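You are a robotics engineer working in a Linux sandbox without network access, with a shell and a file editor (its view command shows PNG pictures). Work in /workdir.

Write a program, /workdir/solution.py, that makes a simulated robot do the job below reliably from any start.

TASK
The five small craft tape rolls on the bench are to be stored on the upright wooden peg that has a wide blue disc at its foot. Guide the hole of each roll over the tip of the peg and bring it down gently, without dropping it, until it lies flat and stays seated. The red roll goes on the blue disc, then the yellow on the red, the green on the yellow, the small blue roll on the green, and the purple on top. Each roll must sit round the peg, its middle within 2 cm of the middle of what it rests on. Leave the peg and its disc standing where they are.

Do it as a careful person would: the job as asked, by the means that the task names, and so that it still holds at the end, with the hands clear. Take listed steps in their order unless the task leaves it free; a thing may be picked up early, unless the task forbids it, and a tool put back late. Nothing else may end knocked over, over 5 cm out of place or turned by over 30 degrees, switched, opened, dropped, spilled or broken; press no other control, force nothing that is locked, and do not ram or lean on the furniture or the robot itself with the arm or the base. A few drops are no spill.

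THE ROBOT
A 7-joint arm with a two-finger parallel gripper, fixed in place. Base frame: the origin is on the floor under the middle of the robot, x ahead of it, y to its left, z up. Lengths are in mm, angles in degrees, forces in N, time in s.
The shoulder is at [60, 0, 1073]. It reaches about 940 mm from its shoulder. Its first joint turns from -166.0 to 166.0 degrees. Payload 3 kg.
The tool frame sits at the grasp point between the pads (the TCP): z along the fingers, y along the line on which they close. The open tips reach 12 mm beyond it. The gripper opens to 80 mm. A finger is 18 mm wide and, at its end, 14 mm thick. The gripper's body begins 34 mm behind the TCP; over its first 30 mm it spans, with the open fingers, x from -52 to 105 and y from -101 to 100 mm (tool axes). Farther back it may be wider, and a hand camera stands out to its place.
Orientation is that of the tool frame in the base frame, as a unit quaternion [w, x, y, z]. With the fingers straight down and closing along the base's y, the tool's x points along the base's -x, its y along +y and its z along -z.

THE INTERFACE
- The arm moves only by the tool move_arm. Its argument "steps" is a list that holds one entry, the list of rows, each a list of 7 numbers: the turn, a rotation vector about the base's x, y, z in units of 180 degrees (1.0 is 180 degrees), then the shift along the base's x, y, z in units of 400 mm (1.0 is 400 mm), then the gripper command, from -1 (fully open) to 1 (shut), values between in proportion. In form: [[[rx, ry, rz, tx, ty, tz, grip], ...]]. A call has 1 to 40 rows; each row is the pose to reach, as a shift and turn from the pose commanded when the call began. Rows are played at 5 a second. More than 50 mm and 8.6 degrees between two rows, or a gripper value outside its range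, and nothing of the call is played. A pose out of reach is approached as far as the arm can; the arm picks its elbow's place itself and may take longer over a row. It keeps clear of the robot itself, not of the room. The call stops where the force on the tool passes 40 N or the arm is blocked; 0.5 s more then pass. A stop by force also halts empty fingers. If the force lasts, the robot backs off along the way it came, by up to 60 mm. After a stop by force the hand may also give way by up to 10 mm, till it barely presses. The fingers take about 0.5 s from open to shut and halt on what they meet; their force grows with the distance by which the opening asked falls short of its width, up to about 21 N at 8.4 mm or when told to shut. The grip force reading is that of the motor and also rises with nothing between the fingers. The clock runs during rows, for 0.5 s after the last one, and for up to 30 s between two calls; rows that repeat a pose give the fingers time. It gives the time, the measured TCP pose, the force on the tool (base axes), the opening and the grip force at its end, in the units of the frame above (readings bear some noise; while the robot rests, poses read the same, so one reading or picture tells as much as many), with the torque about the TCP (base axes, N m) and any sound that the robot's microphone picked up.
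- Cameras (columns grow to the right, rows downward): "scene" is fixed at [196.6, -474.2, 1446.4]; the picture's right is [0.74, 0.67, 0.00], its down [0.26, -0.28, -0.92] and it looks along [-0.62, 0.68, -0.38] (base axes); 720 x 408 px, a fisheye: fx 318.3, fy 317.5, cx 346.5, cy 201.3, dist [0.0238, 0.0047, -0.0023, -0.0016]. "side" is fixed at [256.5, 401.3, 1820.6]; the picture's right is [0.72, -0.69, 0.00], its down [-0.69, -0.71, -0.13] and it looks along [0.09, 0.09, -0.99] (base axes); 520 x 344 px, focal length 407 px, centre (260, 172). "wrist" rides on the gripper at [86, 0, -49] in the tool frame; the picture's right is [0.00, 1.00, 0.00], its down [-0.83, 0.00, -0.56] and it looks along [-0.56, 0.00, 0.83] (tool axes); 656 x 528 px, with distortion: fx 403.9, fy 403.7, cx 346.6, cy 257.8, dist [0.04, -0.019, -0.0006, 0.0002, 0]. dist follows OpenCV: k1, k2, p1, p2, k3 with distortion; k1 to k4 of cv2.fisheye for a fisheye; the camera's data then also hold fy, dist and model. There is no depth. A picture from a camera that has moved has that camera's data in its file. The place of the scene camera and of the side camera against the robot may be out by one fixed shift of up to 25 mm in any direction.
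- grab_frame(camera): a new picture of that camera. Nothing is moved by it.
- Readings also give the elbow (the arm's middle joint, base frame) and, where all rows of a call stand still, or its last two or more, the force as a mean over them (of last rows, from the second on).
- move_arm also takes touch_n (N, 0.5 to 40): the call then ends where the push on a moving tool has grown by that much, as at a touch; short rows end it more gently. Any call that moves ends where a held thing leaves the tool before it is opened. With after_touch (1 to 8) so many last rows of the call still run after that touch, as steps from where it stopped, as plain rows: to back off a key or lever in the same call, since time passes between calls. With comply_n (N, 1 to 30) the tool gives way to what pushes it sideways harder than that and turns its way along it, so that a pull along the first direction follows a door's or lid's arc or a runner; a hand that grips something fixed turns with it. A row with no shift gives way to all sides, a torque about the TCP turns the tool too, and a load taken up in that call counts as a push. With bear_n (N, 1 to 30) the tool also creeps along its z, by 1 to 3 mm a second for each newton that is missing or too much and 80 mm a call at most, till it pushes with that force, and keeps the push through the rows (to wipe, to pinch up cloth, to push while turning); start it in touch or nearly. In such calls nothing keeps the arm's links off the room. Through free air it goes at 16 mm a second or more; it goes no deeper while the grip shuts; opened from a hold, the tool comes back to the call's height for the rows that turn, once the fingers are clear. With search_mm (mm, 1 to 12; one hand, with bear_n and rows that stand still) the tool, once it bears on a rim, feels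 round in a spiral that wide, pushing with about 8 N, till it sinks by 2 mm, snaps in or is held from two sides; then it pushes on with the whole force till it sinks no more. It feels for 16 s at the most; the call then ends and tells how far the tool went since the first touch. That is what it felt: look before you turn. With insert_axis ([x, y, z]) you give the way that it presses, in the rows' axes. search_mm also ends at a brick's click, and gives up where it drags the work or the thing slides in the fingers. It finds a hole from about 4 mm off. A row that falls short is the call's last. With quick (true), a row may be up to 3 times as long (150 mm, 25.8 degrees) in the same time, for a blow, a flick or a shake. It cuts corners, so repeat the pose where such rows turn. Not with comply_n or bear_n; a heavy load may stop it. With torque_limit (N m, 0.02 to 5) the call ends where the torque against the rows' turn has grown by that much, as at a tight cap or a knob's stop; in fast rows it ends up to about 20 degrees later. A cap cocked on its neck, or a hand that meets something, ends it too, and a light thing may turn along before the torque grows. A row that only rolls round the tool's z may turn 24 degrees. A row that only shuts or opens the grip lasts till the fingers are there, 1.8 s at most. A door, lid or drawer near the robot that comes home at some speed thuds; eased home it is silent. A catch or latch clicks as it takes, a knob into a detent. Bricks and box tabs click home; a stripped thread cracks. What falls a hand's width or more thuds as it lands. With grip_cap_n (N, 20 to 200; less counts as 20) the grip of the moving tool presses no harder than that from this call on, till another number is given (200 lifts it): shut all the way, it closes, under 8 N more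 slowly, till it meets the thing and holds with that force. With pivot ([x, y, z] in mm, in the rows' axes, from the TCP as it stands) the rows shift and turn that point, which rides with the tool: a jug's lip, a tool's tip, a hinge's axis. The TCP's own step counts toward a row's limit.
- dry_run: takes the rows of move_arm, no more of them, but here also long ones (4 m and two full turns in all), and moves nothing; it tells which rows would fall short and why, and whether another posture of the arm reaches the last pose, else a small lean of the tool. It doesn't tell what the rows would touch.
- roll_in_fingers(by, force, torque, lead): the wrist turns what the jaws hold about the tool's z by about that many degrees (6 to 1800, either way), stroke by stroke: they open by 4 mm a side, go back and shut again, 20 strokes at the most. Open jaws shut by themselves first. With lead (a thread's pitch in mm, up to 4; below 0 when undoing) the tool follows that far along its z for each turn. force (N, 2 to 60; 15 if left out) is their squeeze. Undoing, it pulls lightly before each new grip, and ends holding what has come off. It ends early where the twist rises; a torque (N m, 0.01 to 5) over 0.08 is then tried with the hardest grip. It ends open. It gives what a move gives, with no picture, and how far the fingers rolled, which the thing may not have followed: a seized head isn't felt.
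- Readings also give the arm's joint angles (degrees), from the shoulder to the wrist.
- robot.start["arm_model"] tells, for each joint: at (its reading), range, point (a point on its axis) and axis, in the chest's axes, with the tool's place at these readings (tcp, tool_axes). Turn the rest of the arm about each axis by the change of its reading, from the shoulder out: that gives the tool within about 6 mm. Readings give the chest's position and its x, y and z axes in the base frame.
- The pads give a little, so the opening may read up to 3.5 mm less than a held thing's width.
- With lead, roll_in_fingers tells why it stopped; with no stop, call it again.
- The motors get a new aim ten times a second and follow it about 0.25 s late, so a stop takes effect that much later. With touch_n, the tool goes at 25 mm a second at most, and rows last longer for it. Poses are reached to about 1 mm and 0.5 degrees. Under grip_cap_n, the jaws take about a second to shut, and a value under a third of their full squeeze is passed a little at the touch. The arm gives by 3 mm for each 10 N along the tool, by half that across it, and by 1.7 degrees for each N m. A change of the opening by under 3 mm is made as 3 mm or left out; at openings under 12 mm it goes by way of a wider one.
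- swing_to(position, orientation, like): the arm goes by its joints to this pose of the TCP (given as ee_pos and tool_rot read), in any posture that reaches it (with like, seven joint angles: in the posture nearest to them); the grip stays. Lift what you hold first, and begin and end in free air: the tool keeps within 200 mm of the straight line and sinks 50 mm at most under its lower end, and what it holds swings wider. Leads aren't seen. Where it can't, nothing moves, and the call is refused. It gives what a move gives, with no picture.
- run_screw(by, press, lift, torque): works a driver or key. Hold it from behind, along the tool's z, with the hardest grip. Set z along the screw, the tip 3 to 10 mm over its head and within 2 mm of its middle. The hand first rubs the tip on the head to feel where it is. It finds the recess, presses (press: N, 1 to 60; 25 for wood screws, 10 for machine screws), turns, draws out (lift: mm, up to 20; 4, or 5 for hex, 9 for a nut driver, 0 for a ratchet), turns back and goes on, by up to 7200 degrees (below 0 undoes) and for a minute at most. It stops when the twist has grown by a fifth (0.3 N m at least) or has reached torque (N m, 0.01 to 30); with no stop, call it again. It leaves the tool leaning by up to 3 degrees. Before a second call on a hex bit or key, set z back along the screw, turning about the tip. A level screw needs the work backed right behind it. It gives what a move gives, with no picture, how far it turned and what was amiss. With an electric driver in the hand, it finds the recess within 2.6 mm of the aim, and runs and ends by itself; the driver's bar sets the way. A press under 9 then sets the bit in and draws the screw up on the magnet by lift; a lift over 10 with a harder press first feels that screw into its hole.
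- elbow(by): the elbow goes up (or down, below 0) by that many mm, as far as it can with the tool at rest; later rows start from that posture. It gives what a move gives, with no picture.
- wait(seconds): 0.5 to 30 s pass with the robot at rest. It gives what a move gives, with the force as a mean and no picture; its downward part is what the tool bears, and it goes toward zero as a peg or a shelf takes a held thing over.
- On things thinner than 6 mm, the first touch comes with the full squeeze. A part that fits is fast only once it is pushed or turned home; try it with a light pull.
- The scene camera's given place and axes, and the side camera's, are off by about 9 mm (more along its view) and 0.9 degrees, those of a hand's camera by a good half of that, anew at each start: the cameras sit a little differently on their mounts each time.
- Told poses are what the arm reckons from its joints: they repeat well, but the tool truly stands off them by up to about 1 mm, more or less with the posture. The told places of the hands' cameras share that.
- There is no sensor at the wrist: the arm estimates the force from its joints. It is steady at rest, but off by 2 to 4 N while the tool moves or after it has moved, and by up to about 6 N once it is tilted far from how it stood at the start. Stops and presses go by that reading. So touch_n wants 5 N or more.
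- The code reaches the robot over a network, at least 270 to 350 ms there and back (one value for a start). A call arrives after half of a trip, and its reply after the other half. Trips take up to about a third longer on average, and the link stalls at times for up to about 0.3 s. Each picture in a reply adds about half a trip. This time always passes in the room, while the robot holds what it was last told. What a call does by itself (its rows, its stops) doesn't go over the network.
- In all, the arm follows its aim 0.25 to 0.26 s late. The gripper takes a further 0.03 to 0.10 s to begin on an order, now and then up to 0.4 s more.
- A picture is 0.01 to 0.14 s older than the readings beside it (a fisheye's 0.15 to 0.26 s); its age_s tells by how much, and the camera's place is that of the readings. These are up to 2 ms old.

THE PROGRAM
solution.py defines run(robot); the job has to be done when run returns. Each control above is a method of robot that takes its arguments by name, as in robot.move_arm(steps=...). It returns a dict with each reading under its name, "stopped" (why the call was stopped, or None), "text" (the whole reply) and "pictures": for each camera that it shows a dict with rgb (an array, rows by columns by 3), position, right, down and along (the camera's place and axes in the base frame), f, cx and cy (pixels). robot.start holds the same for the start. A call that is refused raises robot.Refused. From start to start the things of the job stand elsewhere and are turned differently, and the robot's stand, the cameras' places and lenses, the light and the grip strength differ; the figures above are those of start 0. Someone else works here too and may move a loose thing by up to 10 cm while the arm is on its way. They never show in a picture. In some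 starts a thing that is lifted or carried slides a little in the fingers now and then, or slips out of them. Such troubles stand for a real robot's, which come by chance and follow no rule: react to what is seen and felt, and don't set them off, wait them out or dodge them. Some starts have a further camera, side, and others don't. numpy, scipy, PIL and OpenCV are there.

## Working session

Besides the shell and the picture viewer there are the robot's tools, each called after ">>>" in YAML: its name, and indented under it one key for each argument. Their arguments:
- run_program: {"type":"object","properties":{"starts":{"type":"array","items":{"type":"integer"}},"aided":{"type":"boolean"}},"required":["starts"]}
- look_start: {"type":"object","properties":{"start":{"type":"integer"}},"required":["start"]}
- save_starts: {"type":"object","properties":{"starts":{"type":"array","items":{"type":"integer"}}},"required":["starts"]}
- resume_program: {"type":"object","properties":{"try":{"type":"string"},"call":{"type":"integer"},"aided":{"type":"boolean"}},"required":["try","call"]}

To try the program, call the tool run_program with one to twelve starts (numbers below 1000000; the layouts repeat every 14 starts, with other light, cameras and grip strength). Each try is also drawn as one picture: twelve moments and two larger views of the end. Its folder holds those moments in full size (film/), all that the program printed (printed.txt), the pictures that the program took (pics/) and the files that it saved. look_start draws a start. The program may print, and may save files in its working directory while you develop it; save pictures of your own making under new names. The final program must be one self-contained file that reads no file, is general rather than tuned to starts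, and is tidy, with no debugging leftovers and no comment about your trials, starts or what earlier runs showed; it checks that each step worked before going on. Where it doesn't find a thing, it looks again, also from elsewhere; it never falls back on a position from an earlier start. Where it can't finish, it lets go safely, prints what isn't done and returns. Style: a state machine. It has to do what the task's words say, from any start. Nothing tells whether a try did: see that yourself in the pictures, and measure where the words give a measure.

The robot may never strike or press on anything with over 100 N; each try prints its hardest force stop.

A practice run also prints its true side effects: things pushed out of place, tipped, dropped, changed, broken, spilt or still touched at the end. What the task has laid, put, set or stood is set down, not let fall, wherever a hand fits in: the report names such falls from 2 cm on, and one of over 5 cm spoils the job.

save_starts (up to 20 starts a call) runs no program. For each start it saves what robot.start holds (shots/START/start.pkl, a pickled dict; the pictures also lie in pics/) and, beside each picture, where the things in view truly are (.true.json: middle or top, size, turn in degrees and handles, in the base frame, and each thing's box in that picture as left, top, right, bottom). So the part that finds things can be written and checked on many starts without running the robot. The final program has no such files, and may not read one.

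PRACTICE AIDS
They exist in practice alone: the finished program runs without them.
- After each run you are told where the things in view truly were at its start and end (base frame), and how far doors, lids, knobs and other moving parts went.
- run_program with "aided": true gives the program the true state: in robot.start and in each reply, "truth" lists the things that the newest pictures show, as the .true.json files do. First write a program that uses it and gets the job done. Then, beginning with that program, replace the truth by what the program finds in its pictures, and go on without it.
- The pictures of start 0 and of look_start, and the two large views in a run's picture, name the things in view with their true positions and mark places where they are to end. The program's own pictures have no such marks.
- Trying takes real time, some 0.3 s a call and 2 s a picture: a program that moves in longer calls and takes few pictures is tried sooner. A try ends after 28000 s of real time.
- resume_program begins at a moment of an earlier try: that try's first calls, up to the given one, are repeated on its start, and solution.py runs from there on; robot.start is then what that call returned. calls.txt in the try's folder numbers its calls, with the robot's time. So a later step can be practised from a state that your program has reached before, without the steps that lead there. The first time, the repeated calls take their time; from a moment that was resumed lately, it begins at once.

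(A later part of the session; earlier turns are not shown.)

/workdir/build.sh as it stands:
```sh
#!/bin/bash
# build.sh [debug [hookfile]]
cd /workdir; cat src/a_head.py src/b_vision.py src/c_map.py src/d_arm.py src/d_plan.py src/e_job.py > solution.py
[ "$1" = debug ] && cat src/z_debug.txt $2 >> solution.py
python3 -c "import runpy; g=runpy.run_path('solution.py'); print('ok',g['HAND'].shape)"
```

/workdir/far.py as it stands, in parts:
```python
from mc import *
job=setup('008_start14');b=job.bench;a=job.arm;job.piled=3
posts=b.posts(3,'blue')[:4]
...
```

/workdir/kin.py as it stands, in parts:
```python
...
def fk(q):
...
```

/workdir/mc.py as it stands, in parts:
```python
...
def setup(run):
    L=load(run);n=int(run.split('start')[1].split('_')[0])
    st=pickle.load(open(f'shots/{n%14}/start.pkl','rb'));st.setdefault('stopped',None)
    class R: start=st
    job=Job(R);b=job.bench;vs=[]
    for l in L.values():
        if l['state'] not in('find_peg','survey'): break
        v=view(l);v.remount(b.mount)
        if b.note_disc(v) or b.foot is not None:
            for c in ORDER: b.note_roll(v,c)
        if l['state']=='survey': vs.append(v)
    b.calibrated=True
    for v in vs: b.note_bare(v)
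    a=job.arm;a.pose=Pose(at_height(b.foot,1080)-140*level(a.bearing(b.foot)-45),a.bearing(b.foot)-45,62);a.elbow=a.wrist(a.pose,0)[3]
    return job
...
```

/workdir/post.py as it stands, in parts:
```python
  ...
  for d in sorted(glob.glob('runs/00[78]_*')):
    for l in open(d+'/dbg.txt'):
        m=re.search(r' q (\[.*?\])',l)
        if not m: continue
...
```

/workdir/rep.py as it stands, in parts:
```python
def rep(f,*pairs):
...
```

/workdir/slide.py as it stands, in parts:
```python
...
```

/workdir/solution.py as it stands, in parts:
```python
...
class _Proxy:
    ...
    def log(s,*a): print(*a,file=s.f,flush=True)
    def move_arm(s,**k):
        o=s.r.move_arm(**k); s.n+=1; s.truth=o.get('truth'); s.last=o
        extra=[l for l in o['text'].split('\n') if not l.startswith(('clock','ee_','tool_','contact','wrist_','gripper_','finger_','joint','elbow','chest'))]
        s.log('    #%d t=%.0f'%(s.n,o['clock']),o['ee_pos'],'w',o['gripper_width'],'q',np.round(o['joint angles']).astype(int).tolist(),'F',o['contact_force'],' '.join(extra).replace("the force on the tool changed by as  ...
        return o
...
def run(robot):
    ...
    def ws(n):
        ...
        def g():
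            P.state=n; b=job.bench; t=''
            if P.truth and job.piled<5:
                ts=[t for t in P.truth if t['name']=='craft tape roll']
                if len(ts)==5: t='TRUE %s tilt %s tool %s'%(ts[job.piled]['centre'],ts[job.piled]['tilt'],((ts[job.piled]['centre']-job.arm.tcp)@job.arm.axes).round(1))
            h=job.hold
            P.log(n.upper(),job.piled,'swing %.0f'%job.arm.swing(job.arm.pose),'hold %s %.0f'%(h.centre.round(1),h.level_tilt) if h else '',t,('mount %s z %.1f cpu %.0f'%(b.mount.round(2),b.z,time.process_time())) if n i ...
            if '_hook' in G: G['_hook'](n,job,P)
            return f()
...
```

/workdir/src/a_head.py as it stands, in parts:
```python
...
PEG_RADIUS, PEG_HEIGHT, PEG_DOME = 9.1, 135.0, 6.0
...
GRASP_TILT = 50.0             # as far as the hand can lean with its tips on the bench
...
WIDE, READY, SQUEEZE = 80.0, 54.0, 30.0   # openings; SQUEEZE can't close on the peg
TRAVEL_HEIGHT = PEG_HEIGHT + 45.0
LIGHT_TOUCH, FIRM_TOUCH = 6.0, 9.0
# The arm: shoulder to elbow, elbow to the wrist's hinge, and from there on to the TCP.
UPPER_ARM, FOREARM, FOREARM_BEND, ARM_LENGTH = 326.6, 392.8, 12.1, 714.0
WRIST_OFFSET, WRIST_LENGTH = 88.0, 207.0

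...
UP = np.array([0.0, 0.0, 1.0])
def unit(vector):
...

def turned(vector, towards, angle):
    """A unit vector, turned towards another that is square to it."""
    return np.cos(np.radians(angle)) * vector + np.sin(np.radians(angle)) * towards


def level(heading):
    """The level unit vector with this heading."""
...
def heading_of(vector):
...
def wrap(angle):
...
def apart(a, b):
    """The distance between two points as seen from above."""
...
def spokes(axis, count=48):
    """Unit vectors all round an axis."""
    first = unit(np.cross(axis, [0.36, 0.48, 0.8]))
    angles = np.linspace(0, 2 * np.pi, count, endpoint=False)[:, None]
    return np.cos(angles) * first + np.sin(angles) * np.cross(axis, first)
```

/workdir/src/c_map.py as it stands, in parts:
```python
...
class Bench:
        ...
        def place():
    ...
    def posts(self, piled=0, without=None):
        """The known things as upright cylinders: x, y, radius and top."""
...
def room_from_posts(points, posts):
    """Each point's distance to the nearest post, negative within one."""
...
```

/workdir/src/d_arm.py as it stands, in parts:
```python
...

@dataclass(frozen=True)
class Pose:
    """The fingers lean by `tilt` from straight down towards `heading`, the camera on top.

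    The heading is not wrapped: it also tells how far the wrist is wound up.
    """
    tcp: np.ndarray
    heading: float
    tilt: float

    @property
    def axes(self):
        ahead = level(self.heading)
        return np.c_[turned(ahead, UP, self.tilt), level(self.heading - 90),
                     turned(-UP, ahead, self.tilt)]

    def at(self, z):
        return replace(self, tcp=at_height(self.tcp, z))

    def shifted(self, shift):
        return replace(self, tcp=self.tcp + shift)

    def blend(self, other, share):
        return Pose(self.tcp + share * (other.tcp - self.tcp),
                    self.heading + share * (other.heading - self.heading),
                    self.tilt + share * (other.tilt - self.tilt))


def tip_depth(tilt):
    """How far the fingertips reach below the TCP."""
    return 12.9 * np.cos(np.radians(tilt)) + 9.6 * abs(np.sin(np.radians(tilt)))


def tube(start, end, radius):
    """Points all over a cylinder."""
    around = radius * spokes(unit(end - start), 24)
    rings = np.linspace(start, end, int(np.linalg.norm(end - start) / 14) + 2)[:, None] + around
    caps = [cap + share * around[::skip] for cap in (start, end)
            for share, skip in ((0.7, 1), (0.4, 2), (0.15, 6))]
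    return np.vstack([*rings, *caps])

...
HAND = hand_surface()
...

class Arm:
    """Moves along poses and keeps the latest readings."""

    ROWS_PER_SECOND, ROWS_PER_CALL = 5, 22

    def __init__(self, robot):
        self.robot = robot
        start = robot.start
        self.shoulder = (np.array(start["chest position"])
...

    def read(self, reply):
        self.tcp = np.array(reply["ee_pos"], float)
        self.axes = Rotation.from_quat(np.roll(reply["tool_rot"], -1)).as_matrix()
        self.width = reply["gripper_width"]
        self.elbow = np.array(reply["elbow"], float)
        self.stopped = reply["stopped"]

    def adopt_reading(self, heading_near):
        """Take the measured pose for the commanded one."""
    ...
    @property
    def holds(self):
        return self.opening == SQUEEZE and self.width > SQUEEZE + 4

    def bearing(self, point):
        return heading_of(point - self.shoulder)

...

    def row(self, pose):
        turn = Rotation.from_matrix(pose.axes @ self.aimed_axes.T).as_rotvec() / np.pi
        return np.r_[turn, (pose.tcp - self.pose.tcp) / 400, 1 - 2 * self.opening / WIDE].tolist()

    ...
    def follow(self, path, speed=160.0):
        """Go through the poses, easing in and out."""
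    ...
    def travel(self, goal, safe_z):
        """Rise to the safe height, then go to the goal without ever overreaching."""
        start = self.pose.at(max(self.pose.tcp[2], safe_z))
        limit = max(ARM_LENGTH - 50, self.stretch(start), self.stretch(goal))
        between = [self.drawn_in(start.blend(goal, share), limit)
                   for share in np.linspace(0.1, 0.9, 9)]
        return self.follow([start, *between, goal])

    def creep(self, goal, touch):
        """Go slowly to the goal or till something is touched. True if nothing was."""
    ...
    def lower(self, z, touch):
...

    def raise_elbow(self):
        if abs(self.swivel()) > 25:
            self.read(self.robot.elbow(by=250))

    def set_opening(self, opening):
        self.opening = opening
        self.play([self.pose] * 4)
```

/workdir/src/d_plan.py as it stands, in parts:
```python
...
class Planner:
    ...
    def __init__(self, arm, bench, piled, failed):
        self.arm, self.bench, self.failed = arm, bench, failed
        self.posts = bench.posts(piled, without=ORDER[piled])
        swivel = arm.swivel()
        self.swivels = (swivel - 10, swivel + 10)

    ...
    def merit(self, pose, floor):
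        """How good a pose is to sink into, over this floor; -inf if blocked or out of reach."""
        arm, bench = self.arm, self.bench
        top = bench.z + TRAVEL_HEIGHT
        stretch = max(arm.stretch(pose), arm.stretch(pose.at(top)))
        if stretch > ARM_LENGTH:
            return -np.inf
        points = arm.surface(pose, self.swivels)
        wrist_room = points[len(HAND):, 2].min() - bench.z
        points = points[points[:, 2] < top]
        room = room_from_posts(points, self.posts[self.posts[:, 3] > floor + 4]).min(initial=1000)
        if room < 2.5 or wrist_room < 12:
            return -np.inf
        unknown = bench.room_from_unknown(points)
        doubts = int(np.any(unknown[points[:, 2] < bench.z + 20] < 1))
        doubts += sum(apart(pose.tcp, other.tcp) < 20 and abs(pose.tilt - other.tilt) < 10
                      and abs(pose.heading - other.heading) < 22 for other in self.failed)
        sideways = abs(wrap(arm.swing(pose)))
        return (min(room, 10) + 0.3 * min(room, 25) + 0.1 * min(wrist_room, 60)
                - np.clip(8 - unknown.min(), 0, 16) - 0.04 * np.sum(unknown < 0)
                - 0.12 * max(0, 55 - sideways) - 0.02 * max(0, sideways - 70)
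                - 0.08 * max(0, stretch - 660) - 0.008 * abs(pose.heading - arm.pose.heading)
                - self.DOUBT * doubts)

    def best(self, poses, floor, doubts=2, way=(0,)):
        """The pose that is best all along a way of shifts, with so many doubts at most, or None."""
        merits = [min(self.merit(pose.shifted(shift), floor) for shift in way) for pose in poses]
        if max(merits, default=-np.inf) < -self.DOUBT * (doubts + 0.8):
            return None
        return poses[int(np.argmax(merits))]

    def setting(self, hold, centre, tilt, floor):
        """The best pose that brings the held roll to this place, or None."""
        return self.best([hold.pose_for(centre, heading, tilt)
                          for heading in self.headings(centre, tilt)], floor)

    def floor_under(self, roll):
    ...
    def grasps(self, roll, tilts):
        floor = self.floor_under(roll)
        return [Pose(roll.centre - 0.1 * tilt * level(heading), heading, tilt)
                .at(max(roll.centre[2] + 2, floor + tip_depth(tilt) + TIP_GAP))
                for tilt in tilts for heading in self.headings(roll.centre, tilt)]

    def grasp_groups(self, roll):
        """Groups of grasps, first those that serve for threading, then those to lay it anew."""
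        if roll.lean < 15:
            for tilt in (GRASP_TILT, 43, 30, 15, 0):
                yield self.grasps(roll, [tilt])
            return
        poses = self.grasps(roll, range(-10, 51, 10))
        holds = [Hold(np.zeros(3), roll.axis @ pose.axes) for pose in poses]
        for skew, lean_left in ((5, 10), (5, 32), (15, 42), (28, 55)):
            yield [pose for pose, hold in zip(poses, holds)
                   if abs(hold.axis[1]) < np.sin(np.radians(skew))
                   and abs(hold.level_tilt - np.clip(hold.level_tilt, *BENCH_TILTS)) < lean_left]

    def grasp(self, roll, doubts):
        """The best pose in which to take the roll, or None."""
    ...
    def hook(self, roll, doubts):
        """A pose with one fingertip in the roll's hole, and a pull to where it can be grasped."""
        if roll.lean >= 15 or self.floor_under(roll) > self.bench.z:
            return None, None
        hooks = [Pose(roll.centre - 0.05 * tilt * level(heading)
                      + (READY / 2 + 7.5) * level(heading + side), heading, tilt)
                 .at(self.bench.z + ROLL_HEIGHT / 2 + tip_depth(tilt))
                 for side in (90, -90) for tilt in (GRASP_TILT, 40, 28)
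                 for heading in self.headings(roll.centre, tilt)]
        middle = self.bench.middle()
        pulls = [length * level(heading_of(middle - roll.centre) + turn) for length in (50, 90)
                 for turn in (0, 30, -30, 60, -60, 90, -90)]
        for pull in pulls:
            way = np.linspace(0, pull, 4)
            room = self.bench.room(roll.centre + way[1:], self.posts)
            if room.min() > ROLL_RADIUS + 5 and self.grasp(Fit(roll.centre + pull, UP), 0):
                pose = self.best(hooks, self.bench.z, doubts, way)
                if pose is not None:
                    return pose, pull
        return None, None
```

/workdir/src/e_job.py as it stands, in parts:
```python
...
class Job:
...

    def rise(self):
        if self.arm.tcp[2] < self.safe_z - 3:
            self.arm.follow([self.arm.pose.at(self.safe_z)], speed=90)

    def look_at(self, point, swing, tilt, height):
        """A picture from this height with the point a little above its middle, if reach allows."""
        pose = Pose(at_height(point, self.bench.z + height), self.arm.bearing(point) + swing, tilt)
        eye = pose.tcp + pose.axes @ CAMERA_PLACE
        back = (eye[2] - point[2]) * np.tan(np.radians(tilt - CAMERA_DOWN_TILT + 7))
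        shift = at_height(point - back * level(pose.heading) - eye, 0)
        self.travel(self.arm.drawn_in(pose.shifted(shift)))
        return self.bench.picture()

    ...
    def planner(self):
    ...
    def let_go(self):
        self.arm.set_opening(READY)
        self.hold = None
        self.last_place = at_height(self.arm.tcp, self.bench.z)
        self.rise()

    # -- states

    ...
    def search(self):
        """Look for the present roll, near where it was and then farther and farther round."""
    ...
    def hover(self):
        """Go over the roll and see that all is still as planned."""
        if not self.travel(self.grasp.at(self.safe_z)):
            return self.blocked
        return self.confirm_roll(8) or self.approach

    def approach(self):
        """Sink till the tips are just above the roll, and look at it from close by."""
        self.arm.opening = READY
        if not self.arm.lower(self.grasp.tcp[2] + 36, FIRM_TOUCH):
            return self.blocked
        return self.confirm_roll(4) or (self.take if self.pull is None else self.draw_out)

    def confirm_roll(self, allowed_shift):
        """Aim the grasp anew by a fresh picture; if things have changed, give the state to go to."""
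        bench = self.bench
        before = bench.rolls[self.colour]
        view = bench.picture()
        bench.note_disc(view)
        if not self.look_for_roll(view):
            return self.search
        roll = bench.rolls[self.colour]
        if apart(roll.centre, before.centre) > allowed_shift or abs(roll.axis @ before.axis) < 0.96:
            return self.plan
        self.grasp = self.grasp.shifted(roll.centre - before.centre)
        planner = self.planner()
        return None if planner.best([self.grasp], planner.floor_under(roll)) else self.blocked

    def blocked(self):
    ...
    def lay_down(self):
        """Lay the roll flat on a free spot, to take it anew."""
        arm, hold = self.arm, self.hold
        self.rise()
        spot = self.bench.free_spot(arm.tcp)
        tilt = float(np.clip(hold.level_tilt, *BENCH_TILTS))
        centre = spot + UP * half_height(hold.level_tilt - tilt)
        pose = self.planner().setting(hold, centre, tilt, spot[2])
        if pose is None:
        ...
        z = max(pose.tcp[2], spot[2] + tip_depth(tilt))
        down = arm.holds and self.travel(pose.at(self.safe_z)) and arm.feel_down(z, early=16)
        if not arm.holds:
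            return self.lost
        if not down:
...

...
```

```bash
cd /workdir && python3 - <<'EOF'
from rep import rep
rep('a_head.py','''UPPER_ARM, FOREARM, FOREARM_BEND, ARM_LENGTH = 326.6, 392.8, 12.1, 714.0
''','''UPPER_ARM, FOREARM, ARM_LENGTH = 326.6, 392.8, 714.0
UPPER_ARM_BEND, FOREARM_BEND = 14.6, 12.1   # of their joints' axes against these lines
''',
'''def turned(''','''def cross(a, b):
    """The cross product of two single vectors, much quicker than numpy's."""
    return np.array([a[1] * b[2] - a[2] * b[1], a[2] * b[0] - a[0] * b[2],
                     a[0] * b[1] - a[1] * b[0]])


def turned(''',
'''unit(np.cross(axis, [0.36, 0.48, 0.8]))''','''unit(cross(axis, [0.36, 0.48, 0.8]))''',
'''np.sin(angles) * np.cross(axis, first)''','''np.sin(angles) * cross(axis, first)''')
s=open('src/d_arm.py').read()
a=s.index('class Arm:');b=s.index('    def read(self')
s=s[:a]+'''@dataclass
class Posture:
    """How the arm stands for a pose."""
    joints: np.ndarray
    span: float             # from the shoulder to the wrist
    elbow: np.ndarray
    forearm: np.ndarray     # its direction
    wrist: np.ndarray
    hinge: np.ndarray       # the wrist's axis


def twists(axes):
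    """The angle, about each inner one of a chain of square axes, between its neighbours."""
    return np.degrees([np.arctan2(axis @ cross(before, after), before @ after)
                       for before, axis, after in zip(axes, axes[1:], axes[2:])])


class ArmModel:
    """The arm's geometry: what it can reach, in which posture, and what room that takes."""

    def __init__(self, start):
        model, chest = start["arm_model"], np.array(start["chest axes"])
        self.shoulder = start["chest position"] + model["point"][0] @ chest
        self.joint_ranges = np.array(model["range"], float)
        axes = np.array([[1, 0, 0], *model["axis"], model["tool_axes"][1]]) @ chest
        self.joint_offsets = model["at"] - twists(axes)
        self.chest_axis = axes[0]

    def bearing(self, point):
        return heading_of(point - self.shoulder)

    def swing(self, pose):
        """The heading against the arm's direction; at -180 the camera faces the robot's side."""
        return pose.heading - self.bearing(pose.tcp)

    def stretch(self, pose):
        """The least distance from the shoulder to the wrist that this pose allows."""
        fingers = pose.axes[:, 2]
        back = pose.tcp - WRIST_LENGTH * fingers - self.shoulder
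        return np.hypot(back @ fingers, np.linalg.norm(cross(back, fingers)) - WRIST_OFFSET)

    def drawn_in(self, pose, limit=ARM_LENGTH):
        """The pose, brought as much nearer to the robot as it takes to reach it."""
        inward = -2 * level(self.bearing(pose.tcp))
        while self.stretch(pose) > limit and apart(pose.tcp, self.shoulder) > 380:
            pose = pose.shifted(inward)
        return pose

    def posture(self, pose):
        _, across, fingers = pose.axes.T
        back = pose.tcp - WRIST_LENGTH * fingers
        forearm = unit(back - self.shoulder)
        for _ in range(7):
            hinge = unit(cross(forearm, fingers))
            wrist = back + WRIST_OFFSET * cross(hinge, fingers)
            span = np.linalg.norm(wrist - self.shoulder)
            outward = (wrist - self.shoulder) / span
            left = unit(cross(UP, outward))
            upward = turned(cross(outward, left), left, pose.swivel)
            slope = np.degrees(np.arccos(min(
                1.0, (FOREARM ** 2 + span ** 2 - UPPER_ARM ** 2) / (2 * FOREARM * span))))
            forearm = unit(0.3 * forearm + turned(outward, upward, -slope - FOREARM_BEND))
        elbow = wrist - FOREARM * turned(outward, upward, -slope)
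        elbow_axis, to_elbow = cross(upward, outward), unit(elbow - self.shoulder)
        upper_arm = turned(to_elbow, cross(to_elbow, elbow_axis), UPPER_ARM_BEND)
        shoulder_axis = unit(cross(UP, upper_arm))
        shoulder_axis *= np.copysign(1.0, shoulder_axis @ left)
        joints = self.joint_offsets + twists([self.chest_axis, UP, shoulder_axis, upper_arm,
                                              elbow_axis, forearm, hinge, fingers, across])
        wound = np.r_[np.zeros(6), -180 - self.swing(pose)]
        return Posture(wound + wrap(joints - wound), span, elbow, forearm, wrist, hinge)

    def is_easy(self, posture):
        """Whether no joint is near its end and neither arm nor wrist is all straight."""
        low, high = self.joint_ranges.T
        return (posture.span <= ARM_LENGTH + 1 and posture.joints[5] > 14
                and np.all((posture.joints > low + 8) & (posture.joints < high - 8)))

    def surface(self, pose):
        """Points all over the hand, then over wrist and forearm, with some play for the elbow."""
        parts = [pose.tcp + HAND @ pose.axes.T]
        for play in (-9, 9):
            posture = self.posture(replace(pose, swivel=pose.swivel + play))
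            wrist, hinge = posture.wrist, posture.hinge
            parts += [tube(wrist - 52 * hinge, wrist + 124 * hinge, 46),
                      tube(wrist, pose.tcp - WRIST_LENGTH * pose.axes[:, 2], 47),
                      tube(wrist + 85 * hinge, wrist + 30 * hinge - 200 * posture.forearm, 45)]
        return np.vstack(parts)


class Arm(ArmModel):
    """Moves along poses and keeps the latest readings."""

    ROWS_PER_SECOND, ROWS_PER_CALL = 5, 22

    def __init__(self, robot):
        super().__init__(robot.start)
        self.robot = robot
        self.opening = WIDE
        self.read(robot.start)
        self.adopt_reading(self.bearing(self.tcp) - 135)

'''+s[b:]
a=s.index('    def bearing(self',s.index('def holds'));b=s.index('    def row(self')
s=s[:a]+'''    @property
    def swivel(self):
        return min(range(-90, 91, 3), key=lambda swivel: np.linalg.norm(
            self.posture(replace(self.pose, swivel=swivel)).elbow - self.elbow))

'''+s[b:]
a=s.index('    def raise_elbow');b=s.index('    def set_opening')
s=s[:a]+'''    def set_swivel(self, swivel):
        """Bring the elbow round, in short steps so that the hand stays where it is."""
        now = self.swivel
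        if abs(swivel - now) < 8:
            return
        orientation = np.roll(Rotation.from_matrix(self.pose.axes).as_quat(), 1)
        for step in np.linspace(now, swivel, int(abs(swivel - now) / 25) + 2)[1:]:
            like = self.posture(replace(self.pose, swivel=step)).joints
            try:
                self.read(self.robot.swing_to(position=self.pose.tcp.tolist(),
                                              orientation=orientation.tolist(), like=like.tolist()))
            except self.robot.Refused:
                break
        self.adopt_reading(self.pose.heading)

'''+s[b:]
open('src/d_arm.py','w').write(s)
rep('d_arm.py','''    The heading is not wrapped: it also tells how far the wrist is wound up.
''','''    The heading is not wrapped: it also tells how far the wrist is wound up.
    `swivel` is how far the elbow is to stand to the left of its highest place.
''','''    tilt: float

''','''    tilt: float
    swivel: float = 0.0

''',
'''        start = self.pose.at(max(self.pose.tcp[2], safe_z))''','''        start = self.drawn_in(self.pose.at(max(self.pose.tcp[2], safe_z)))''')
s=open('src/d_plan.py').read()
a=s.index('        swivel = arm.swivel()');b=s.index('        unknown = bench')
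s=s[:a]+'''
    def headings(self, point):
        return self.arm.bearing(point) + np.arange(-330, 11, 5)

    def merit(self, pose, floor):
        """How good a pose is to sink into, over this floor; -inf if blocked or out of reach."""
        arm, bench = self.arm, self.bench
        over = pose.at(bench.z + TRAVEL_HEIGHT)
        stretch = max(arm.stretch(pose), arm.stretch(over) - 25)
        if stretch > ARM_LENGTH or not arm.is_easy(arm.posture(pose)):
            return -np.inf
        points = arm.surface(pose)
        wrist_room = points[len(HAND):, 2].min() - bench.z
        points = points[points[:, 2] < bench.z + PEG_HEIGHT + 25]
        halfway = points + (arm.drawn_in(over).tcp - pose.tcp) / 2
        room = room_from_posts(np.r_[points, halfway], self.posts[self.posts[:, 3] > floor + 4]).min()
        if room < 2.5 or wrist_room < 10:
            return -np.inf
'''+s[b:]
s=s.replace('self.headings(centre, tilt)','self.headings(centre)').replace('self.headings(roll.centre, tilt)','self.headings(roll.centre)')
open('src/d_plan.py','w').write(s)
rep('d_plan.py','''        merits = [min(self.merit(pose.shifted(shift), floor) for shift in way) for pose in poses]
        if max(merits, default=-np.inf) < -self.DOUBT * (doubts + 0.8):
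            return None
        return poses[int(np.argmax(merits))]
''','''        for swivels in ((0,), (30, -30, 55, -55)):
            choice = [replace(pose, swivel=swivel) for swivel in swivels for pose in poses]
            merits = [min(self.merit(pose.shifted(shift), floor) for shift in way)
                      for pose in choice]
            if max(merits, default=-np.inf) > -self.DOUBT * (doubts + 0.8):
                return choice[int(np.argmax(merits))]
        return None
''','''                - self.DOUBT * doubts)''','''                - 0.02 * abs(pose.swivel) - self.DOUBT * doubts)''',
'''(GRASP_TILT, 43, 30, 15, 0)''','''(GRASP_TILT, 43, 30, 20, 10, 0)''','''(GRASP_TILT, 40, 28)''','''(45, 35, 25, 15)''')
rep('e_job.py','''        self.rise()
        self.arm.raise_elbow()
''','',
'''self.arm.follow([self.arm.pose.at(self.safe_z)], speed=90)''','''self.arm.follow([self.arm.drawn_in(self.arm.pose.at(self.safe_z))], speed=90)''',
'''self.arm.drawn_in(pose.shifted(shift))''','''self.arm.drawn_in(pose.shifted(shift), ARM_LENGTH - 50)''',
'''    def rise(self):''','''    def go_over(self, pose):
        """Go to the safe height over a planned pose and take up its posture."""
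        if not self.travel(self.arm.drawn_in(pose.at(self.safe_z))):
            return False
        self.arm.set_swivel(pose.swivel)
        return True

    def rise(self):''',
'''self.travel(self.grasp.at(self.safe_z))''','''self.go_over(self.grasp)''',
'''self.travel(pose.at(self.safe_z)) and arm.feel''','''self.go_over(pose) and arm.feel''',
'''self.arm.lower(self.grasp.tcp[2] + 36, FIRM_TOUCH)''','''self.arm.creep(self.grasp.shifted(36 * UP), FIRM_TOUCH)''',
'''        return None if planner.best([self.grasp], planner.floor_under(roll)) else self.blocked
''','''        merit = planner.merit(replace(self.grasp, swivel=self.arm.swivel), planner.floor_under(roll))
        return None if np.isfinite(merit) else self.blocked
''')
rep('z_debug.txt','''    def move_arm(s,**k):
        o=s.r.move_arm(**k);''','''    def swing_to(s,**k):
        s.log('    swing_to like',np.round(k['like']).astype(int).tolist(),'swivel now',s.job.arm.swivel)
        try: return s.move_arm(s.r.swing_to,**k)
        except s.Refused as e: s.log('    REFUSED',e); raise
    def move_arm(s,fn=None,**k):
        o=(fn or s.r.move_arm)(**k);''',
"""'swing %.0f'%job.arm.swing(job.arm.pose),""","""'swing %.0f t%.0f sv%.0f'%(job.arm.swing(job.arm.pose),job.arm.pose.tilt,job.arm.swivel),""")
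EOF
./build.sh debug; sed -i 's/a.wrist(a.pose,0)\[3\]/a.posture(a.pose).elbow/; s/if i==0: r+=.*/if i==0: r+="%5.0f t%.0f sv%3.0f "%(job.arm.swing(g),g.tilt,g.swivel) if g else ""/' mc.py
cat > t.py <<'EOF'
from mc import *
import kin
job=setup('008_start14');a=job.arm;E=[];n=0
for d in sorted(glob.glob('runs/008_*')):
    for l in open(d+'/dbg.txt'):
        m=re.search(r' q (\[.*?\])',l)
        if not m: continue
        q=np.array(eval(m.group(1)));t,R,ps,ax=kin.fk(np.radians(q))
        a.tcp,a.axes,a.elbow=t,R,ps[3];a.adopt_reading(a.bearing(t)-180-q[6])
        j=a.posture(replace(a.pose,swivel=a.swivel)).joints;E.append(np.abs(j-q).max())
        if E[-1]>10: print(q,j.round())
print(np.percentile(E,[50,90,99]))
EOF
python3 t.py
```

```text
ok (2384, 3)
[ 32   1  16  99 -40  96 -69] [ 48.   1.  -0.  99. -40.  95. -69.]
[ 24  -7  11 136 -78  56 -60] [ 35.  -7.  -0. 136. -79.  57. -60.]
[ 11   3 -20 135  76  46  58] [ -9.   3.  -0. 135.  75.  45.  58.]
[ 14   4 -13 116  33  52  96] [  1.   4.  -0. 116.  32.  52.  97.]
[ 60   3  15 125 -80  56 -61] [ 75.   3.  -0. 125. -79.  55. -61.]
[ 63   3  11 125 -80  56 -62] [ 74.   3.  -0. 125. -80.  55. -61.]
[ 54   4 -22 124  80  56  61] [ 68.   5. -37. 124.  81.  58.  62.]
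[ 15   5  57 125 -82  59 -61] [ 25.   4.  46. 125. -81.  58. -61.]
[ 1.33621268  4.00132423 10.89510181]
```

>>> run_program:
  starts: [14,0,1,15]
  aided: true

```text
start 14: the program ran to its end; ended at 294 s after 128 calls; force stops 0; side effects: none; picture: runs/011_start14/film.png
truly, at the start (base frame, mm): craft tape roll middle [350.0, 562.0, 908.0], turned 145.0 degrees; blue ring middle [467.0, 636.0, 924.0], turned -135.0 degrees; craft tape roll middle [294.0, 703.0, 908.0], turned -53.0 degrees; craft tape roll middle [432.0, 376.0, 908.0], turned 150.0 degrees; craft tape roll middle [471.0, 767.0, 908.0], turned -139.0 degrees; craft tape roll middle [513.0, 519.0, 908.0], turned -107.0 degrees; badge blank middle [587.0, 318.0, 902.0], turned -45.0 degrees
truly, at the end (base frame, mm): craft tape roll middle [467.0, 637.0, 942.0], turned 155.0 degrees; blue ring middle [467.0, 637.0, 924.0], turned -135.0 degrees; craft tape roll middle [467.0, 635.0, 957.0], turned -67.0 degrees; craft tape roll middle [466.0, 637.0, 972.0], turned -157.0 degrees; craft tape roll middle [467.0, 636.0, 987.0], turned -69.0 degrees; craft tape roll middle [466.0, 636.0, 1002.0], turned -73.0 degrees; stacking rings middle [467.0, 636.0, 967.0], turned -135.0 degrees; badge blank middle [587.0, 318.0, 902.0], turned -45.0 degrees; blue paint dish middle [587.0, 728.0, 906.0], turned -135.0 degrees; badge press die middle [761.0, 422.0, 922.0], slid to 0.0 (shut 0.0, open 80.0); badge press lever middle [821.0, 457.0, 1144.0], turned to -0.0 degrees (shut 0.0, open 60.0); badge press ram middle [820.0, 481.0, 965.0], slid to -0.0 (shut 0.0, open 25.0); badge press middle [802.0, 463.0, 975.0], turned -45.0 degrees; flat paint brush middle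 [596.0, 876.0, 987.0], turned -133.0 degrees; acrylic paint bottle middle [811.0, 736.0, 947.0], turned -17.0 degrees; acrylic paint bottle middle [735.0, 813.0, 947.0], turned -36.0 degrees
truly, parts that move: badge press lever turns from 0 (shut) to 60 (open) degrees: -0 at the start, -0 to -0 on the way, -0 at the end; badge press die slides from 0 (shut) to 80 (open) mm: 0 at the start, 0 to 0 on the way, 0 at the end; badge press ram slides from 0 (shut) to 25 (open) mm: -0 at the start, -0 to -0 on the way, -0 at the end; embossing roller pattern flap turns from 0 (shut) to 110 (open) degrees: -0 at the start, -0 to -0 on the way, -0 at the end; embossing roller platform slides from 0 (shut) to 220 (open) mm: 0 at the start, 0 to 0 on the way, 0 at the end; embossing roller crank turns from 0 (shut) to 840 (open) degrees: 0 at the start, 0 to 0 on the way, 0 at the end
Done: all five rolls are on the peg.

start 0: the program ran to its end; ended at 311 s after 127 calls; force stops 0; side effects: none; picture: runs/011_start0/film.png
truly, at the start (base frame, mm): craft tape roll middle [350.0, 562.0, 908.0], turned 145.0 degrees; blue ring middle [467.0, 636.0, 924.0], turned -135.0 degrees; craft tape roll middle [294.0, 703.0, 908.0], turned -53.0 degrees; craft tape roll middle [432.0, 375.0, 908.0], turned 150.0 degrees; craft tape roll middle [471.0, 767.0, 908.0], turned -139.0 degrees; craft tape roll middle [513.0, 519.0, 908.0], turned -107.0 degrees; badge blank middle [587.0, 318.0, 902.0], turned -45.0 degrees; stacking rings middle [467.0, 636.0, 967.0], turned -135.0 degrees
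truly, at the end (base frame, mm): craft tape roll middle [467.0, 636.0, 942.0], turned 145.0 degrees; blue ring middle [467.0, 636.0, 924.0], turned -135.0 degrees; craft tape roll middle [467.0, 637.0, 957.0], turned -67.0 degrees; craft tape roll middle [466.0, 637.0, 972.0], turned -173.0 degrees; craft tape roll middle [466.0, 636.0, 987.0], turned 161.0 degrees; craft tape roll middle [466.0, 636.0, 1002.0], turned -73.0 degrees; stacking rings middle [467.0, 636.0, 967.0], turned -135.0 degrees; badge blank middle [587.0, 318.0, 902.0], turned -45.0 degrees; blue paint dish middle [587.0, 728.0, 906.0], turned -135.0 degrees; badge press die middle [761.0, 421.0, 922.0], slid to 0.0 (shut 0.0, open 80.0); badge press ram middle [820.0, 481.0, 965.0], slid to -0.0 (shut 0.0, open 25.0); badge press middle [803.0, 463.0, 975.0], turned -45.0 degrees; acrylic paint bottle middle [811.0, 735.0, 947.0], turned -17.0 degrees; acrylic paint bottle middle [735.0, 812.0, 947.0], turned -36.0 degrees; acrylic paint bottle middle [778.0, 778.0, 947.0], turned -27.0 degrees; brush pot middle [580.0, 891.0, 948.0], turned -135.0 degrees
truly, parts that move: badge press lever turns from 0 (shut) to 60 (open) degrees: -0 at the start, -0 to -0 on the way, -0 at the end; badge press die slides from 0 (shut) to 80 (open) mm: 0 at the start, 0 to 0 on the way, 0 at the end; embossing roller pattern flap turns from 0 (shut) to 110 (open) degrees: -0 at the start, -0 to -0 on the way, -0 at the end; embossing roller platform slides from 0 (shut) to 220 (open) mm: 0 at the start, 0 to 0 on the way, 0 at the end; embossing roller crank turns from 0 (shut) to 840 (open) degrees: 0 at the start, 0 to 0 on the way, 0 at the end; badge press ram slides from 0 (shut) to 25 (open) mm: -0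 at the start, -0 to -0 on the way, -0 at the end; binding chest top drawer slides from 0 (shut) to 432 (open) mm: 0 at the start, 0 to 0 on the way, 0 at the end
Done: all five rolls are on the peg.

start 1: the program ran to its end; ended at 256 s after 112 calls; force stops 0; side effects: none; picture: runs/011_start1/film.png
truly, at the start (base frame, mm): craft tape roll middle [485.0, 480.0, 908.0], turned 33.0 degrees; blue ring middle [549.0, 554.0, 924.0], turned -135.0 degrees; craft tape roll middle [363.0, 577.0, 908.0], turned 162.0 degrees; craft tape roll middle [430.0, 379.0, 907.0], turned 171.0 degrees; craft tape roll middle [551.0, 699.0, 908.0], turned 75.0 degrees; craft tape roll middle [648.0, 441.0, 907.0], turned -135.0 degrees; badge blank middle [587.0, 318.0, 902.0], turned -45.0 degrees; stacking rings middle [549.0, 554.0, 967.0], turned -135.0 degrees
truly, at the end (base frame, mm): craft tape roll middle [549.0, 555.0, 942.0], turned 43.0 degrees; blue ring middle [549.0, 555.0, 924.0], turned -135.0 degrees; craft tape roll middle [549.0, 555.0, 957.0], turned 143.0 degrees; craft tape roll middle [549.0, 554.0, 972.0], turned -166.0 degrees; craft tape roll middle [549.0, 555.0, 987.0], turned 73.0 degrees; craft tape roll middle [549.0, 554.0, 1002.0], turned -133.0 degrees; badge blank middle [587.0, 318.0, 902.0], turned -45.0 degrees; stacking rings middle [549.0, 554.0, 967.0], turned -135.0 degrees; blue paint dish middle [669.0, 646.0, 906.0], turned -135.0 degrees; badge press die middle [843.0, 340.0, 922.0], slid to 0.0 (shut 0.0, open 80.0); badge press lever middle [903.0, 375.0, 1144.0], turned to -0.0 degrees (shut 0.0, open 60.0); badge press ram middle [902.0, 399.0, 965.0], slid to 0.0 (shut 0.0, open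 25.0); badge press middle [885.0, 381.0, 975.0], turned -45.0 degrees; flat paint brush middle [678.0, 794.0, 987.0], turned -133.0 degrees; binding chest top drawer middle [817.0, 294.0, 779.0], slid to 0.0 (shut 0.0, open 432.0); acrylic paint bottle middle [817.0, 731.0, 947.0], turned -36.0 degrees
truly, parts that move: badge press lever turns from 0 (shut) to 60 (open) degrees: -0 at the start, -0 to -0 on the way, -0 at the end; badge press die slides from 0 (shut) to 80 (open) mm: 0 at the start, 0 to 0 on the way, 0 at the end; embossing roller pattern flap turns from 0 (shut) to 110 (open) degrees: -0 at the start, -0 to -0 on the way, -0 at the end; badge press ram slides from 0 (shut) to 25 (open) mm: 0 at the start, 0 to 0 on the way, 0 at the end; binding chest top drawer slides from 0 (shut) to 432 (open) mm: 0 at the start, 0 to 0 on the way, 0 at the end; embossing roller platform slides from 0 (shut) to 220 (open) mm: 0 at the start, 0 to 0 on the way, 0 at the end; embossing roller crank turns from 0 (shut) to 840 (open) degrees: 0 at the start, 0 to 0 on the way, 0 at the end
Done: all five rolls are on the peg.

start 15: the program ran to its end; ended at 283 s after 117 calls; force stops 0; side effects: none; picture: runs/011_start15/film.png
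truly, at the start (base frame, mm): craft tape roll middle [485.0, 479.0, 908.0], turned 33.0 degrees; blue ring middle [549.0, 554.0, 924.0], turned -135.0 degrees; craft tape roll middle [363.0, 577.0, 908.0], turned 162.0 degrees; craft tape roll middle [430.0, 379.0, 907.0], turned 171.0 degrees; craft tape roll middle [551.0, 699.0, 908.0], turned 75.0 degrees; craft tape roll middle [648.0, 441.0, 907.0], turned -135.0 degrees
truly, at the end (base frame, mm): craft tape roll middle [549.0, 553.0, 942.0], turned 43.0 degrees; blue ring middle [549.0, 554.0, 924.0], turned -135.0 degrees; craft tape roll middle [549.0, 554.0, 957.0], turned 143.0 degrees; craft tape roll middle [548.0, 555.0, 972.0], turned -155.0 degrees; craft tape roll middle [548.0, 554.0, 987.0], turned 73.0 degrees; craft tape roll middle [548.0, 554.0, 1002.0], turned -133.0 degrees; badge blank middle [587.0, 318.0, 902.0], turned -45.0 degrees; stacking rings middle [549.0, 554.0, 967.0], turned -135.0 degrees; blue paint dish middle [669.0, 646.0, 906.0], turned -135.0 degrees; badge press die middle [843.0, 339.0, 922.0], slid to 0.0 (shut 0.0, open 80.0); badge press lever middle [904.0, 375.0, 1144.0], turned to -0.0 degrees (shut 0.0, open 60.0); badge press ram middle [902.0, 399.0, 965.0], slid to 0.0 (shut 0.0, open 25.0); badge press middle [885.0, 381.0, 975.0], turned -45.0 degrees; comb binder comb lever middle [959.0, 334.0, 1018.0], turned to 0.0 degrees (shut 0.0, open 50.0); binding chest top drawer middle [817.0, 294.0, 779.0], slid to 0.0 (shut 0.0, open 432.0); flat paint brush middle [678.0, 794.0, 987.0], turned -133.0 degrees
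truly, parts that move: badge press lever turns from 0 (shut) to 60 (open) degrees: -0 at the start, -0 to -0 on the way, -0 at the end; embossing roller pattern flap turns from 0 (shut) to 110 (open) degrees: -0 at the start, -0 to -0 on the way, -0 at the end; badge press die slides from 0 (shut) to 80 (open) mm: 0 at the start, 0 to 0 on the way, 0 at the end; badge press ram slides from 0 (shut) to 25 (open) mm: 0 at the start, 0 to 0 on the way, 0 at the end; binding chest top drawer slides from 0 (shut) to 432 (open) mm: 0 at the start, 0 to 0 on the way, 0 at the end; comb binder comb lever turns from 0 (shut) to 50 (open) degrees: 0 at the start, 0 to 0 on the way, 0 at the end; embossing roller platform slides from 0 (shut) to 220 (open) mm: 0 at the start, 0 to 0 on the way, 0 at the end; embossing roller crank turns from 0 (shut) to 840 (open) degrees: 0 at the start, 0 to 0 on the way, 0 at the end
Done: all five rolls are on the peg.
```

```bash
cd /workdir && cat > summ.sh <<'EOF'
#!/bin/bash
# summary of the unusual in runs
for d in /workdir/runs/$1_*; do echo "== $(basename $d) $(grep -c ' pic' $d/dbg.txt) pics $(grep -c swing_to $d/dbg.txt) swings; $(grep -E '^FINISH' $d/dbg.txt | sed 's/.* z / z /'); $(grep '^TAKE' $d/dbg.txt | awk '{printf "%s/%s/%s ",$4,$5,$6}')"; grep -nE "^LOST|^BLOCK|^DRAW|^SEARCH|^LAY|^REFIND|^GIVE|REFUSED|leant|find_tip None|find_held .* None|is_on_peg|stopped in row [0-9]*: [^T]|sound|hear|short|reach" $d/dbg.txt | cut -c1-200; done
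EOF
./summ.sh 011; python3 slide.py 011; sed -n '/^PLAN 3/,/^SIGHT 3/p' runs/011_start14/dbg.txt | grep -v "find_disc None" | cut -c1-150
```

```text
== 011_start0 32 pics 2 swings;  z 899.1 cpu 17; -75/t50/sv-6 -305/t50/sv3 -96/t50/sv-3 -15/t30/sv0 -45/t50/sv6 -330/t50/sv-3 
184:LAY_DOWN 3 swing -15 t30 sv0 hold [-2.6 -0.  10. ] 30 TRUE [471.0, 767.0, 908.0] tilt 0 tool [-1.1 -0.8  9.2] 
== 011_start1 30 pics 2 swings;  z 899.4 cpu 10; -315/t50/sv3 -285/t50/sv0 -91/t50/sv-6 -60/t50/sv3 -290/t50/sv0 
== 011_start14 32 pics 3 swings;  z 898.8 cpu 11; -320/t50/sv0 -305/t50/sv-6 -110/t50/sv-9 -15/t30/sv0 -290/t50/sv-6 -330/t50/sv-3 
184:LAY_DOWN 3 swing -15 t30 sv0 hold [-2.3  0.   9.4] 30 TRUE [470.0, 767.0, 908.0] tilt 0 tool [-1.4 -0.4  8. ] 
== 011_start15 32 pics 3 swings;  z 899.1 cpu 15; -315/t50/sv0 -285/t50/sv-6 -101/t50/sv-12 -60/t50/sv0 -280/t50/sv0 
runs/011_start0/dbg.txt  moved PLAN3 [-159. -106.    0.]
runs/011_start1/dbg.txt 
runs/011_start14/dbg.txt  moved PLAN3 [-159. -106.    0.]
runs/011_start15/dbg.txt 
PLAN 3 swing -54 t62 sv-6  TRUE [471.0, 767.0, 908.0] tilt 0 tool [ -66.7 -127.2  236.4] mount [-3.04  8.53 -9.06 -0.7  -0.29  0.7 ] z 898.9 cpu 7
HOVER 3 swing -54 t62 sv-6  TRUE [471.0, 767.0, 908.0] tilt 0 tool [ -66.7 -127.2  236.4] 
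    #72 t=165 [467.4, 763.1, 1078.9] w 54.5 q [45, 56, 38, 49, -46, 57, -149] F [-0.8, -1.8, -0.2] 
    swing_to like [54, 52, 19, 50, -28, 53, -153] swivel now -30
    #73 t=167 [468.3, 763.3, 1078.5] w 54.5 q [54, 52, 19, 49, -29, 53, -153] F [-0.9, 1.0, 0.5] 
    swing_to like [63, 51, 0, 51, -10, 50, -159] swivel now -15
    #74 t=168 [468.5, 763.1, 1078.8] w 54.5 q [62, 51, 2, 50, -12, 51, -159] F [-0.5, 0.7, -2.5] 
    #75 pic
       find_roll blue [470.7 765.7 905.4] lean 0 score 0.95
APPROACH 3 swing -15 t30 sv0  TRUE [471.0, 767.0, 908.0] tilt 0 tool [-80.7  -0.9 150.6] 
    #76 t=175 [468.2, 763.9, 986.1] w 54.5 q [62, 53, 1, 59, -14, 39, -156] F [0.2, 1.2, 2.6] 
    #77 t=177 [469.1, 763.8, 951.6] w 54.5 q [62, 56, 1, 60, -15, 36, -154] F [-0.3, 1.6, 2.1] 
    #78 pic
       find_roll blue [470.8 766.1 906. ] lean 0 score 0.92
TAKE 3 swing -15 t30 sv0  TRUE [471.0, 767.0, 908.0] tilt 0 tool [-18.9  -0.7  39.5] 
    #79 t=180 [469.0, 763.9, 951.8] w 54.5 q [62, 56, 1, 60, -15, 36, -154] F [-0.6, 1.5, 2.2] 
    #80 t=183 [468.8, 763.5, 914.4] w 54.5 q [62, 59, 1, 60, -16, 33, -153] F [-1.2, 0.3, 2.5] stopped in row 12: TOUCH
    #81 t=184 [468.4, 764.7, 915.5] w 54.5 q [62, 59, 1, 60, -16, 33, -154] F [1.2, -0.5, 1.3] 
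    #82 t=186 [468.4, 764.7, 915.6] w 43.2 q [62, 59, 1, 60, -16, 33, -154] F [0.8, -0.6, 1.8] mean force: [0.88, -0.66, 1.54]
LAY_DOWN 3 swing -15 t30 sv0 hold [-2.3  0.   9.4] 30 TRUE [470.0, 767.0, 908.0] tilt 0 tool [-1.4 -0.4  8. ] 
    #83 t=190 [468.9, 764.4, 1078.6] w 43.2 q [60, 51, 5, 50, -15, 50, -158] F [-0.7, 1.1, -1.6] 
    #84 t=195 [330.2, 587.7, 1078.4] w 43.2 q [78, 46, -20, 48, 4, 116, -22] F [1.6, 1.7, 0.4] 
    #85 t=200 [312.8, 659.5, 1079.4] w 43.2 q [85, 27, -28, 87, 46, 70, 84] F [2.0, 2.3, -1.4] 
    swing_to like [62, 24, 0, 88, 33, 64, 89] swivel now 12
    #86 t=202 [313.6, 659.0, 1078.4] w 43.2 q [61, 24, 1, 88, 33, 64, 90] F [0.6, 0.1, -0.3] 
    #87 t=207 [313.2, 658.5, 984.5] w 43.2 q [61, 29, 3, 94, 35, 54, 84] F [1.5, 1.6, 1.8] 
    #88 t=211 [313.8, 658.6, 915.6] w 43.2 q [60, 35, 4, 95, 37, 48, 79] F [0.6, 1.0, 1.0] stopped in row 18: TOUCH
    #89 t=213 [313.5, 658.8, 915.7] w 54.2 q [60, 35, 4, 95, 37, 49, 80] F [-0.6, 0.8, 0.1] mean force: [-0.74, 0.47, 0.14]
    #90 t=216 [312.8, 659.0, 1079.1] w 54.2 q [60, 24, 3, 88, 32, 64, 91] F [0.8, 0.9, -3.1] 
PLAN 3 swing -290 t30 sv0  TRUE [311.0, 661.0, 908.0] tilt 0 tool [-83.7   1.5 149.2] mount [-3.    8.6  -9.05 -0.69 -0.3   0.71] z 898.8 cpu 9
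HOVER 3 swing -290 t30 sv0  TRUE [311.0, 661.0, 908.0] tilt 0 tool [-83.7   1.5 149.2] 
    #91 t=218 [314.4, 657.2, 1078.5] w 54.2 q [52, 25, 8, 92, 52, 65, 76] F [1.2, 1.6, 0.0] 
    #92 pic
       find_roll blue [311.4 660.7 906.3] lean 0 score 1.00
APPROACH 3 swing -290 t50 sv-3  TRUE [311.0, 661.0, 908.0] tilt 0 tool [-127.5    1.2  113.3] 
    #93 t=224 [314.5, 657.3, 986.0] w 54.2 q [51, 31, 10, 95, 55, 58, 68] F [0.3, 1.4, 0.8] 
    #94 t=226 [314.7, 657.4, 952.3] w 54.2 q [52, 34, 8, 95, 56, 57, 65] F [1.0, 1.8, 1.6] 
    #95 pic
       find_roll blue [311.4 660.5 906.4] lean 0 score 1.00
TAKE 3 swing -290 t50 sv-6  TRUE [311.0, 661.0, 908.0] tilt 0 tool [-30.7   0.4  32.4] 
    #96 t=228 [314.5, 657.4, 952.2] w 54.2 q [52, 34, 8, 95, 56, 57, 65] F [0.8, 2.1, 1.6] mean force: [0.96, 1.98, 1.5]
    #97 t=232 [314.5, 657.4, 914.3] w 54.2 q [52, 37, 9, 95, 58, 55, 62] F [-1.0, 0.6, 1.8] stopped in row 12: TOUCH
    #98 t=233 [315.6, 657.1, 915.2] w 54.2 q [52, 37, 9, 95, 57, 55, 62] F [0.0, 1.6, -0.9] 
    #99 t=235 [315.6, 657.1, 915.1] w 43.2 q [52, 37, 9, 95, 57, 55, 62] F [-0.1, 1.6, -1.0] mean force: [-0.07, 1.56, -1.1]
CARRY 3 swing -290 t50 sv-6 hold [-3.3 -0.   9.8] 50 TRUE [311.0, 661.0, 908.0] tilt 0 tool [-1.5 -0.   9.2] 
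    #100 t=238 [315.1, 657.7, 1078.3] w 43.2 q [51, 25, 9, 92, 52, 65, 76] F [0.9, 0.8, -1.0] 
    #101 t=241 [493.6, 587.6, 1078.7] w 43.2 q [50, 28, -3, 83, 30, 63, 98] F [-0.1, 2.4, -0.5] 
SIGHT 3 swing -296 t27 sv0 hold [-3.3 -0.   9.8] 50 TRUE [492.0, 590.0, 1069.0] tilt 23 tool [-1.9 -0.3  9.9] 
```

```bash
cd /workdir
mkdir -p hooks; cat > hooks/p3.txt <<'EOF'
def _hook(n,job,P):
    if n=='find_peg': job.piled=3
EOF
./build.sh debug hooks/p3.txt
```

```text
ok (2384, 3)
```

>>> resume_program:
  try: "008_start14"
  call: 78
  aided: true

```text
start 14: the program ran to its end; ended at 347 s after 61 calls; force stops 0; side effects: embosser crank was changed; picture: runs/012_start14/film.png
truly, at the start (base frame, mm): craft tape roll middle [350.0, 562.0, 908.0], turned 145.0 degrees; blue ring middle [467.0, 636.0, 924.0], turned -135.0 degrees; craft tape roll middle [294.0, 703.0, 908.0], turned -53.0 degrees; craft tape roll middle [432.0, 376.0, 908.0], turned 150.0 degrees; craft tape roll middle [471.0, 767.0, 908.0], turned -139.0 degrees; craft tape roll middle [513.0, 519.0, 908.0], turned -107.0 degrees; badge blank middle [587.0, 318.0, 902.0], turned -45.0 degrees
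truly, at the end (base frame, mm): craft tape roll middle [466.0, 637.0, 942.0], turned 175.0 degrees; blue ring middle [467.0, 637.0, 924.0], turned -135.0 degrees; craft tape roll middle [467.0, 635.0, 957.0], turned -57.0 degrees; craft tape roll middle [466.0, 636.0, 972.0], turned -153.0 degrees; craft tape roll middle [509.0, 560.0, 915.0], turned -86.0 degrees; craft tape roll middle [513.0, 518.0, 908.0], turned -107.0 degrees; stacking rings middle [467.0, 636.0, 967.0], turned -135.0 degrees; blue paint dish middle [587.0, 728.0, 906.0], turned -135.0 degrees; badge blank middle [587.0, 318.0, 902.0], turned -45.0 degrees; badge press die middle [761.0, 422.0, 922.0], slid to 0.0 (shut 0.0, open 80.0); badge press lever middle [821.0, 457.0, 1144.0], turned to -0.0 degrees (shut 0.0, open 60.0); badge press ram middle [820.0, 481.0, 965.0], slid to -0.0 (shut 0.0, open 25.0); flat paint brush middle [596.0, 876.0, 987.0], turned -133.0 degrees; badge press middle [802.0, 463.0, 975.0], turned -45.0 degrees; acrylic paint bottle middle [735.0, 813.0, 947.0], turned -36.0 degrees; brush pot middle [580.0, 891.0, 948.0], turned -135.0 degrees
truly, parts that move: badge press lever turns from 0 (shut) to 60 (open) degrees: -0 at the start, -0 to -0 on the way, -0 at the end; badge press die slides from 0 (shut) to 80 (open) mm: 0 at the start, 0 to 0 on the way, 0 at the end; badge press ram slides from 0 (shut) to 25 (open) mm: -0 at the start, -0 to -0 on the way, -0 at the end; embossing roller pattern flap turns from 0 (shut) to 110 (open) degrees: -0 at the start, -0 to -0 on the way, -0 at the end; embossing roller platform slides from 0 (shut) to 220 (open) mm: 0 at the start, 0 to 3.9 on the way, 3.9 at the end; embossing roller crank turns from 0 (shut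) to 840 (open) degrees: 0 at the start, 0 to 14.9 on the way, 14.9 at the end; binding chest top drawer slides from 0 (shut) to 432 (open) mm: 0 at the start, 0 to 0 on the way, 0 at the end
Not done: there is no room to lay the blue roll down. Not on the peg: blue, purple.
```

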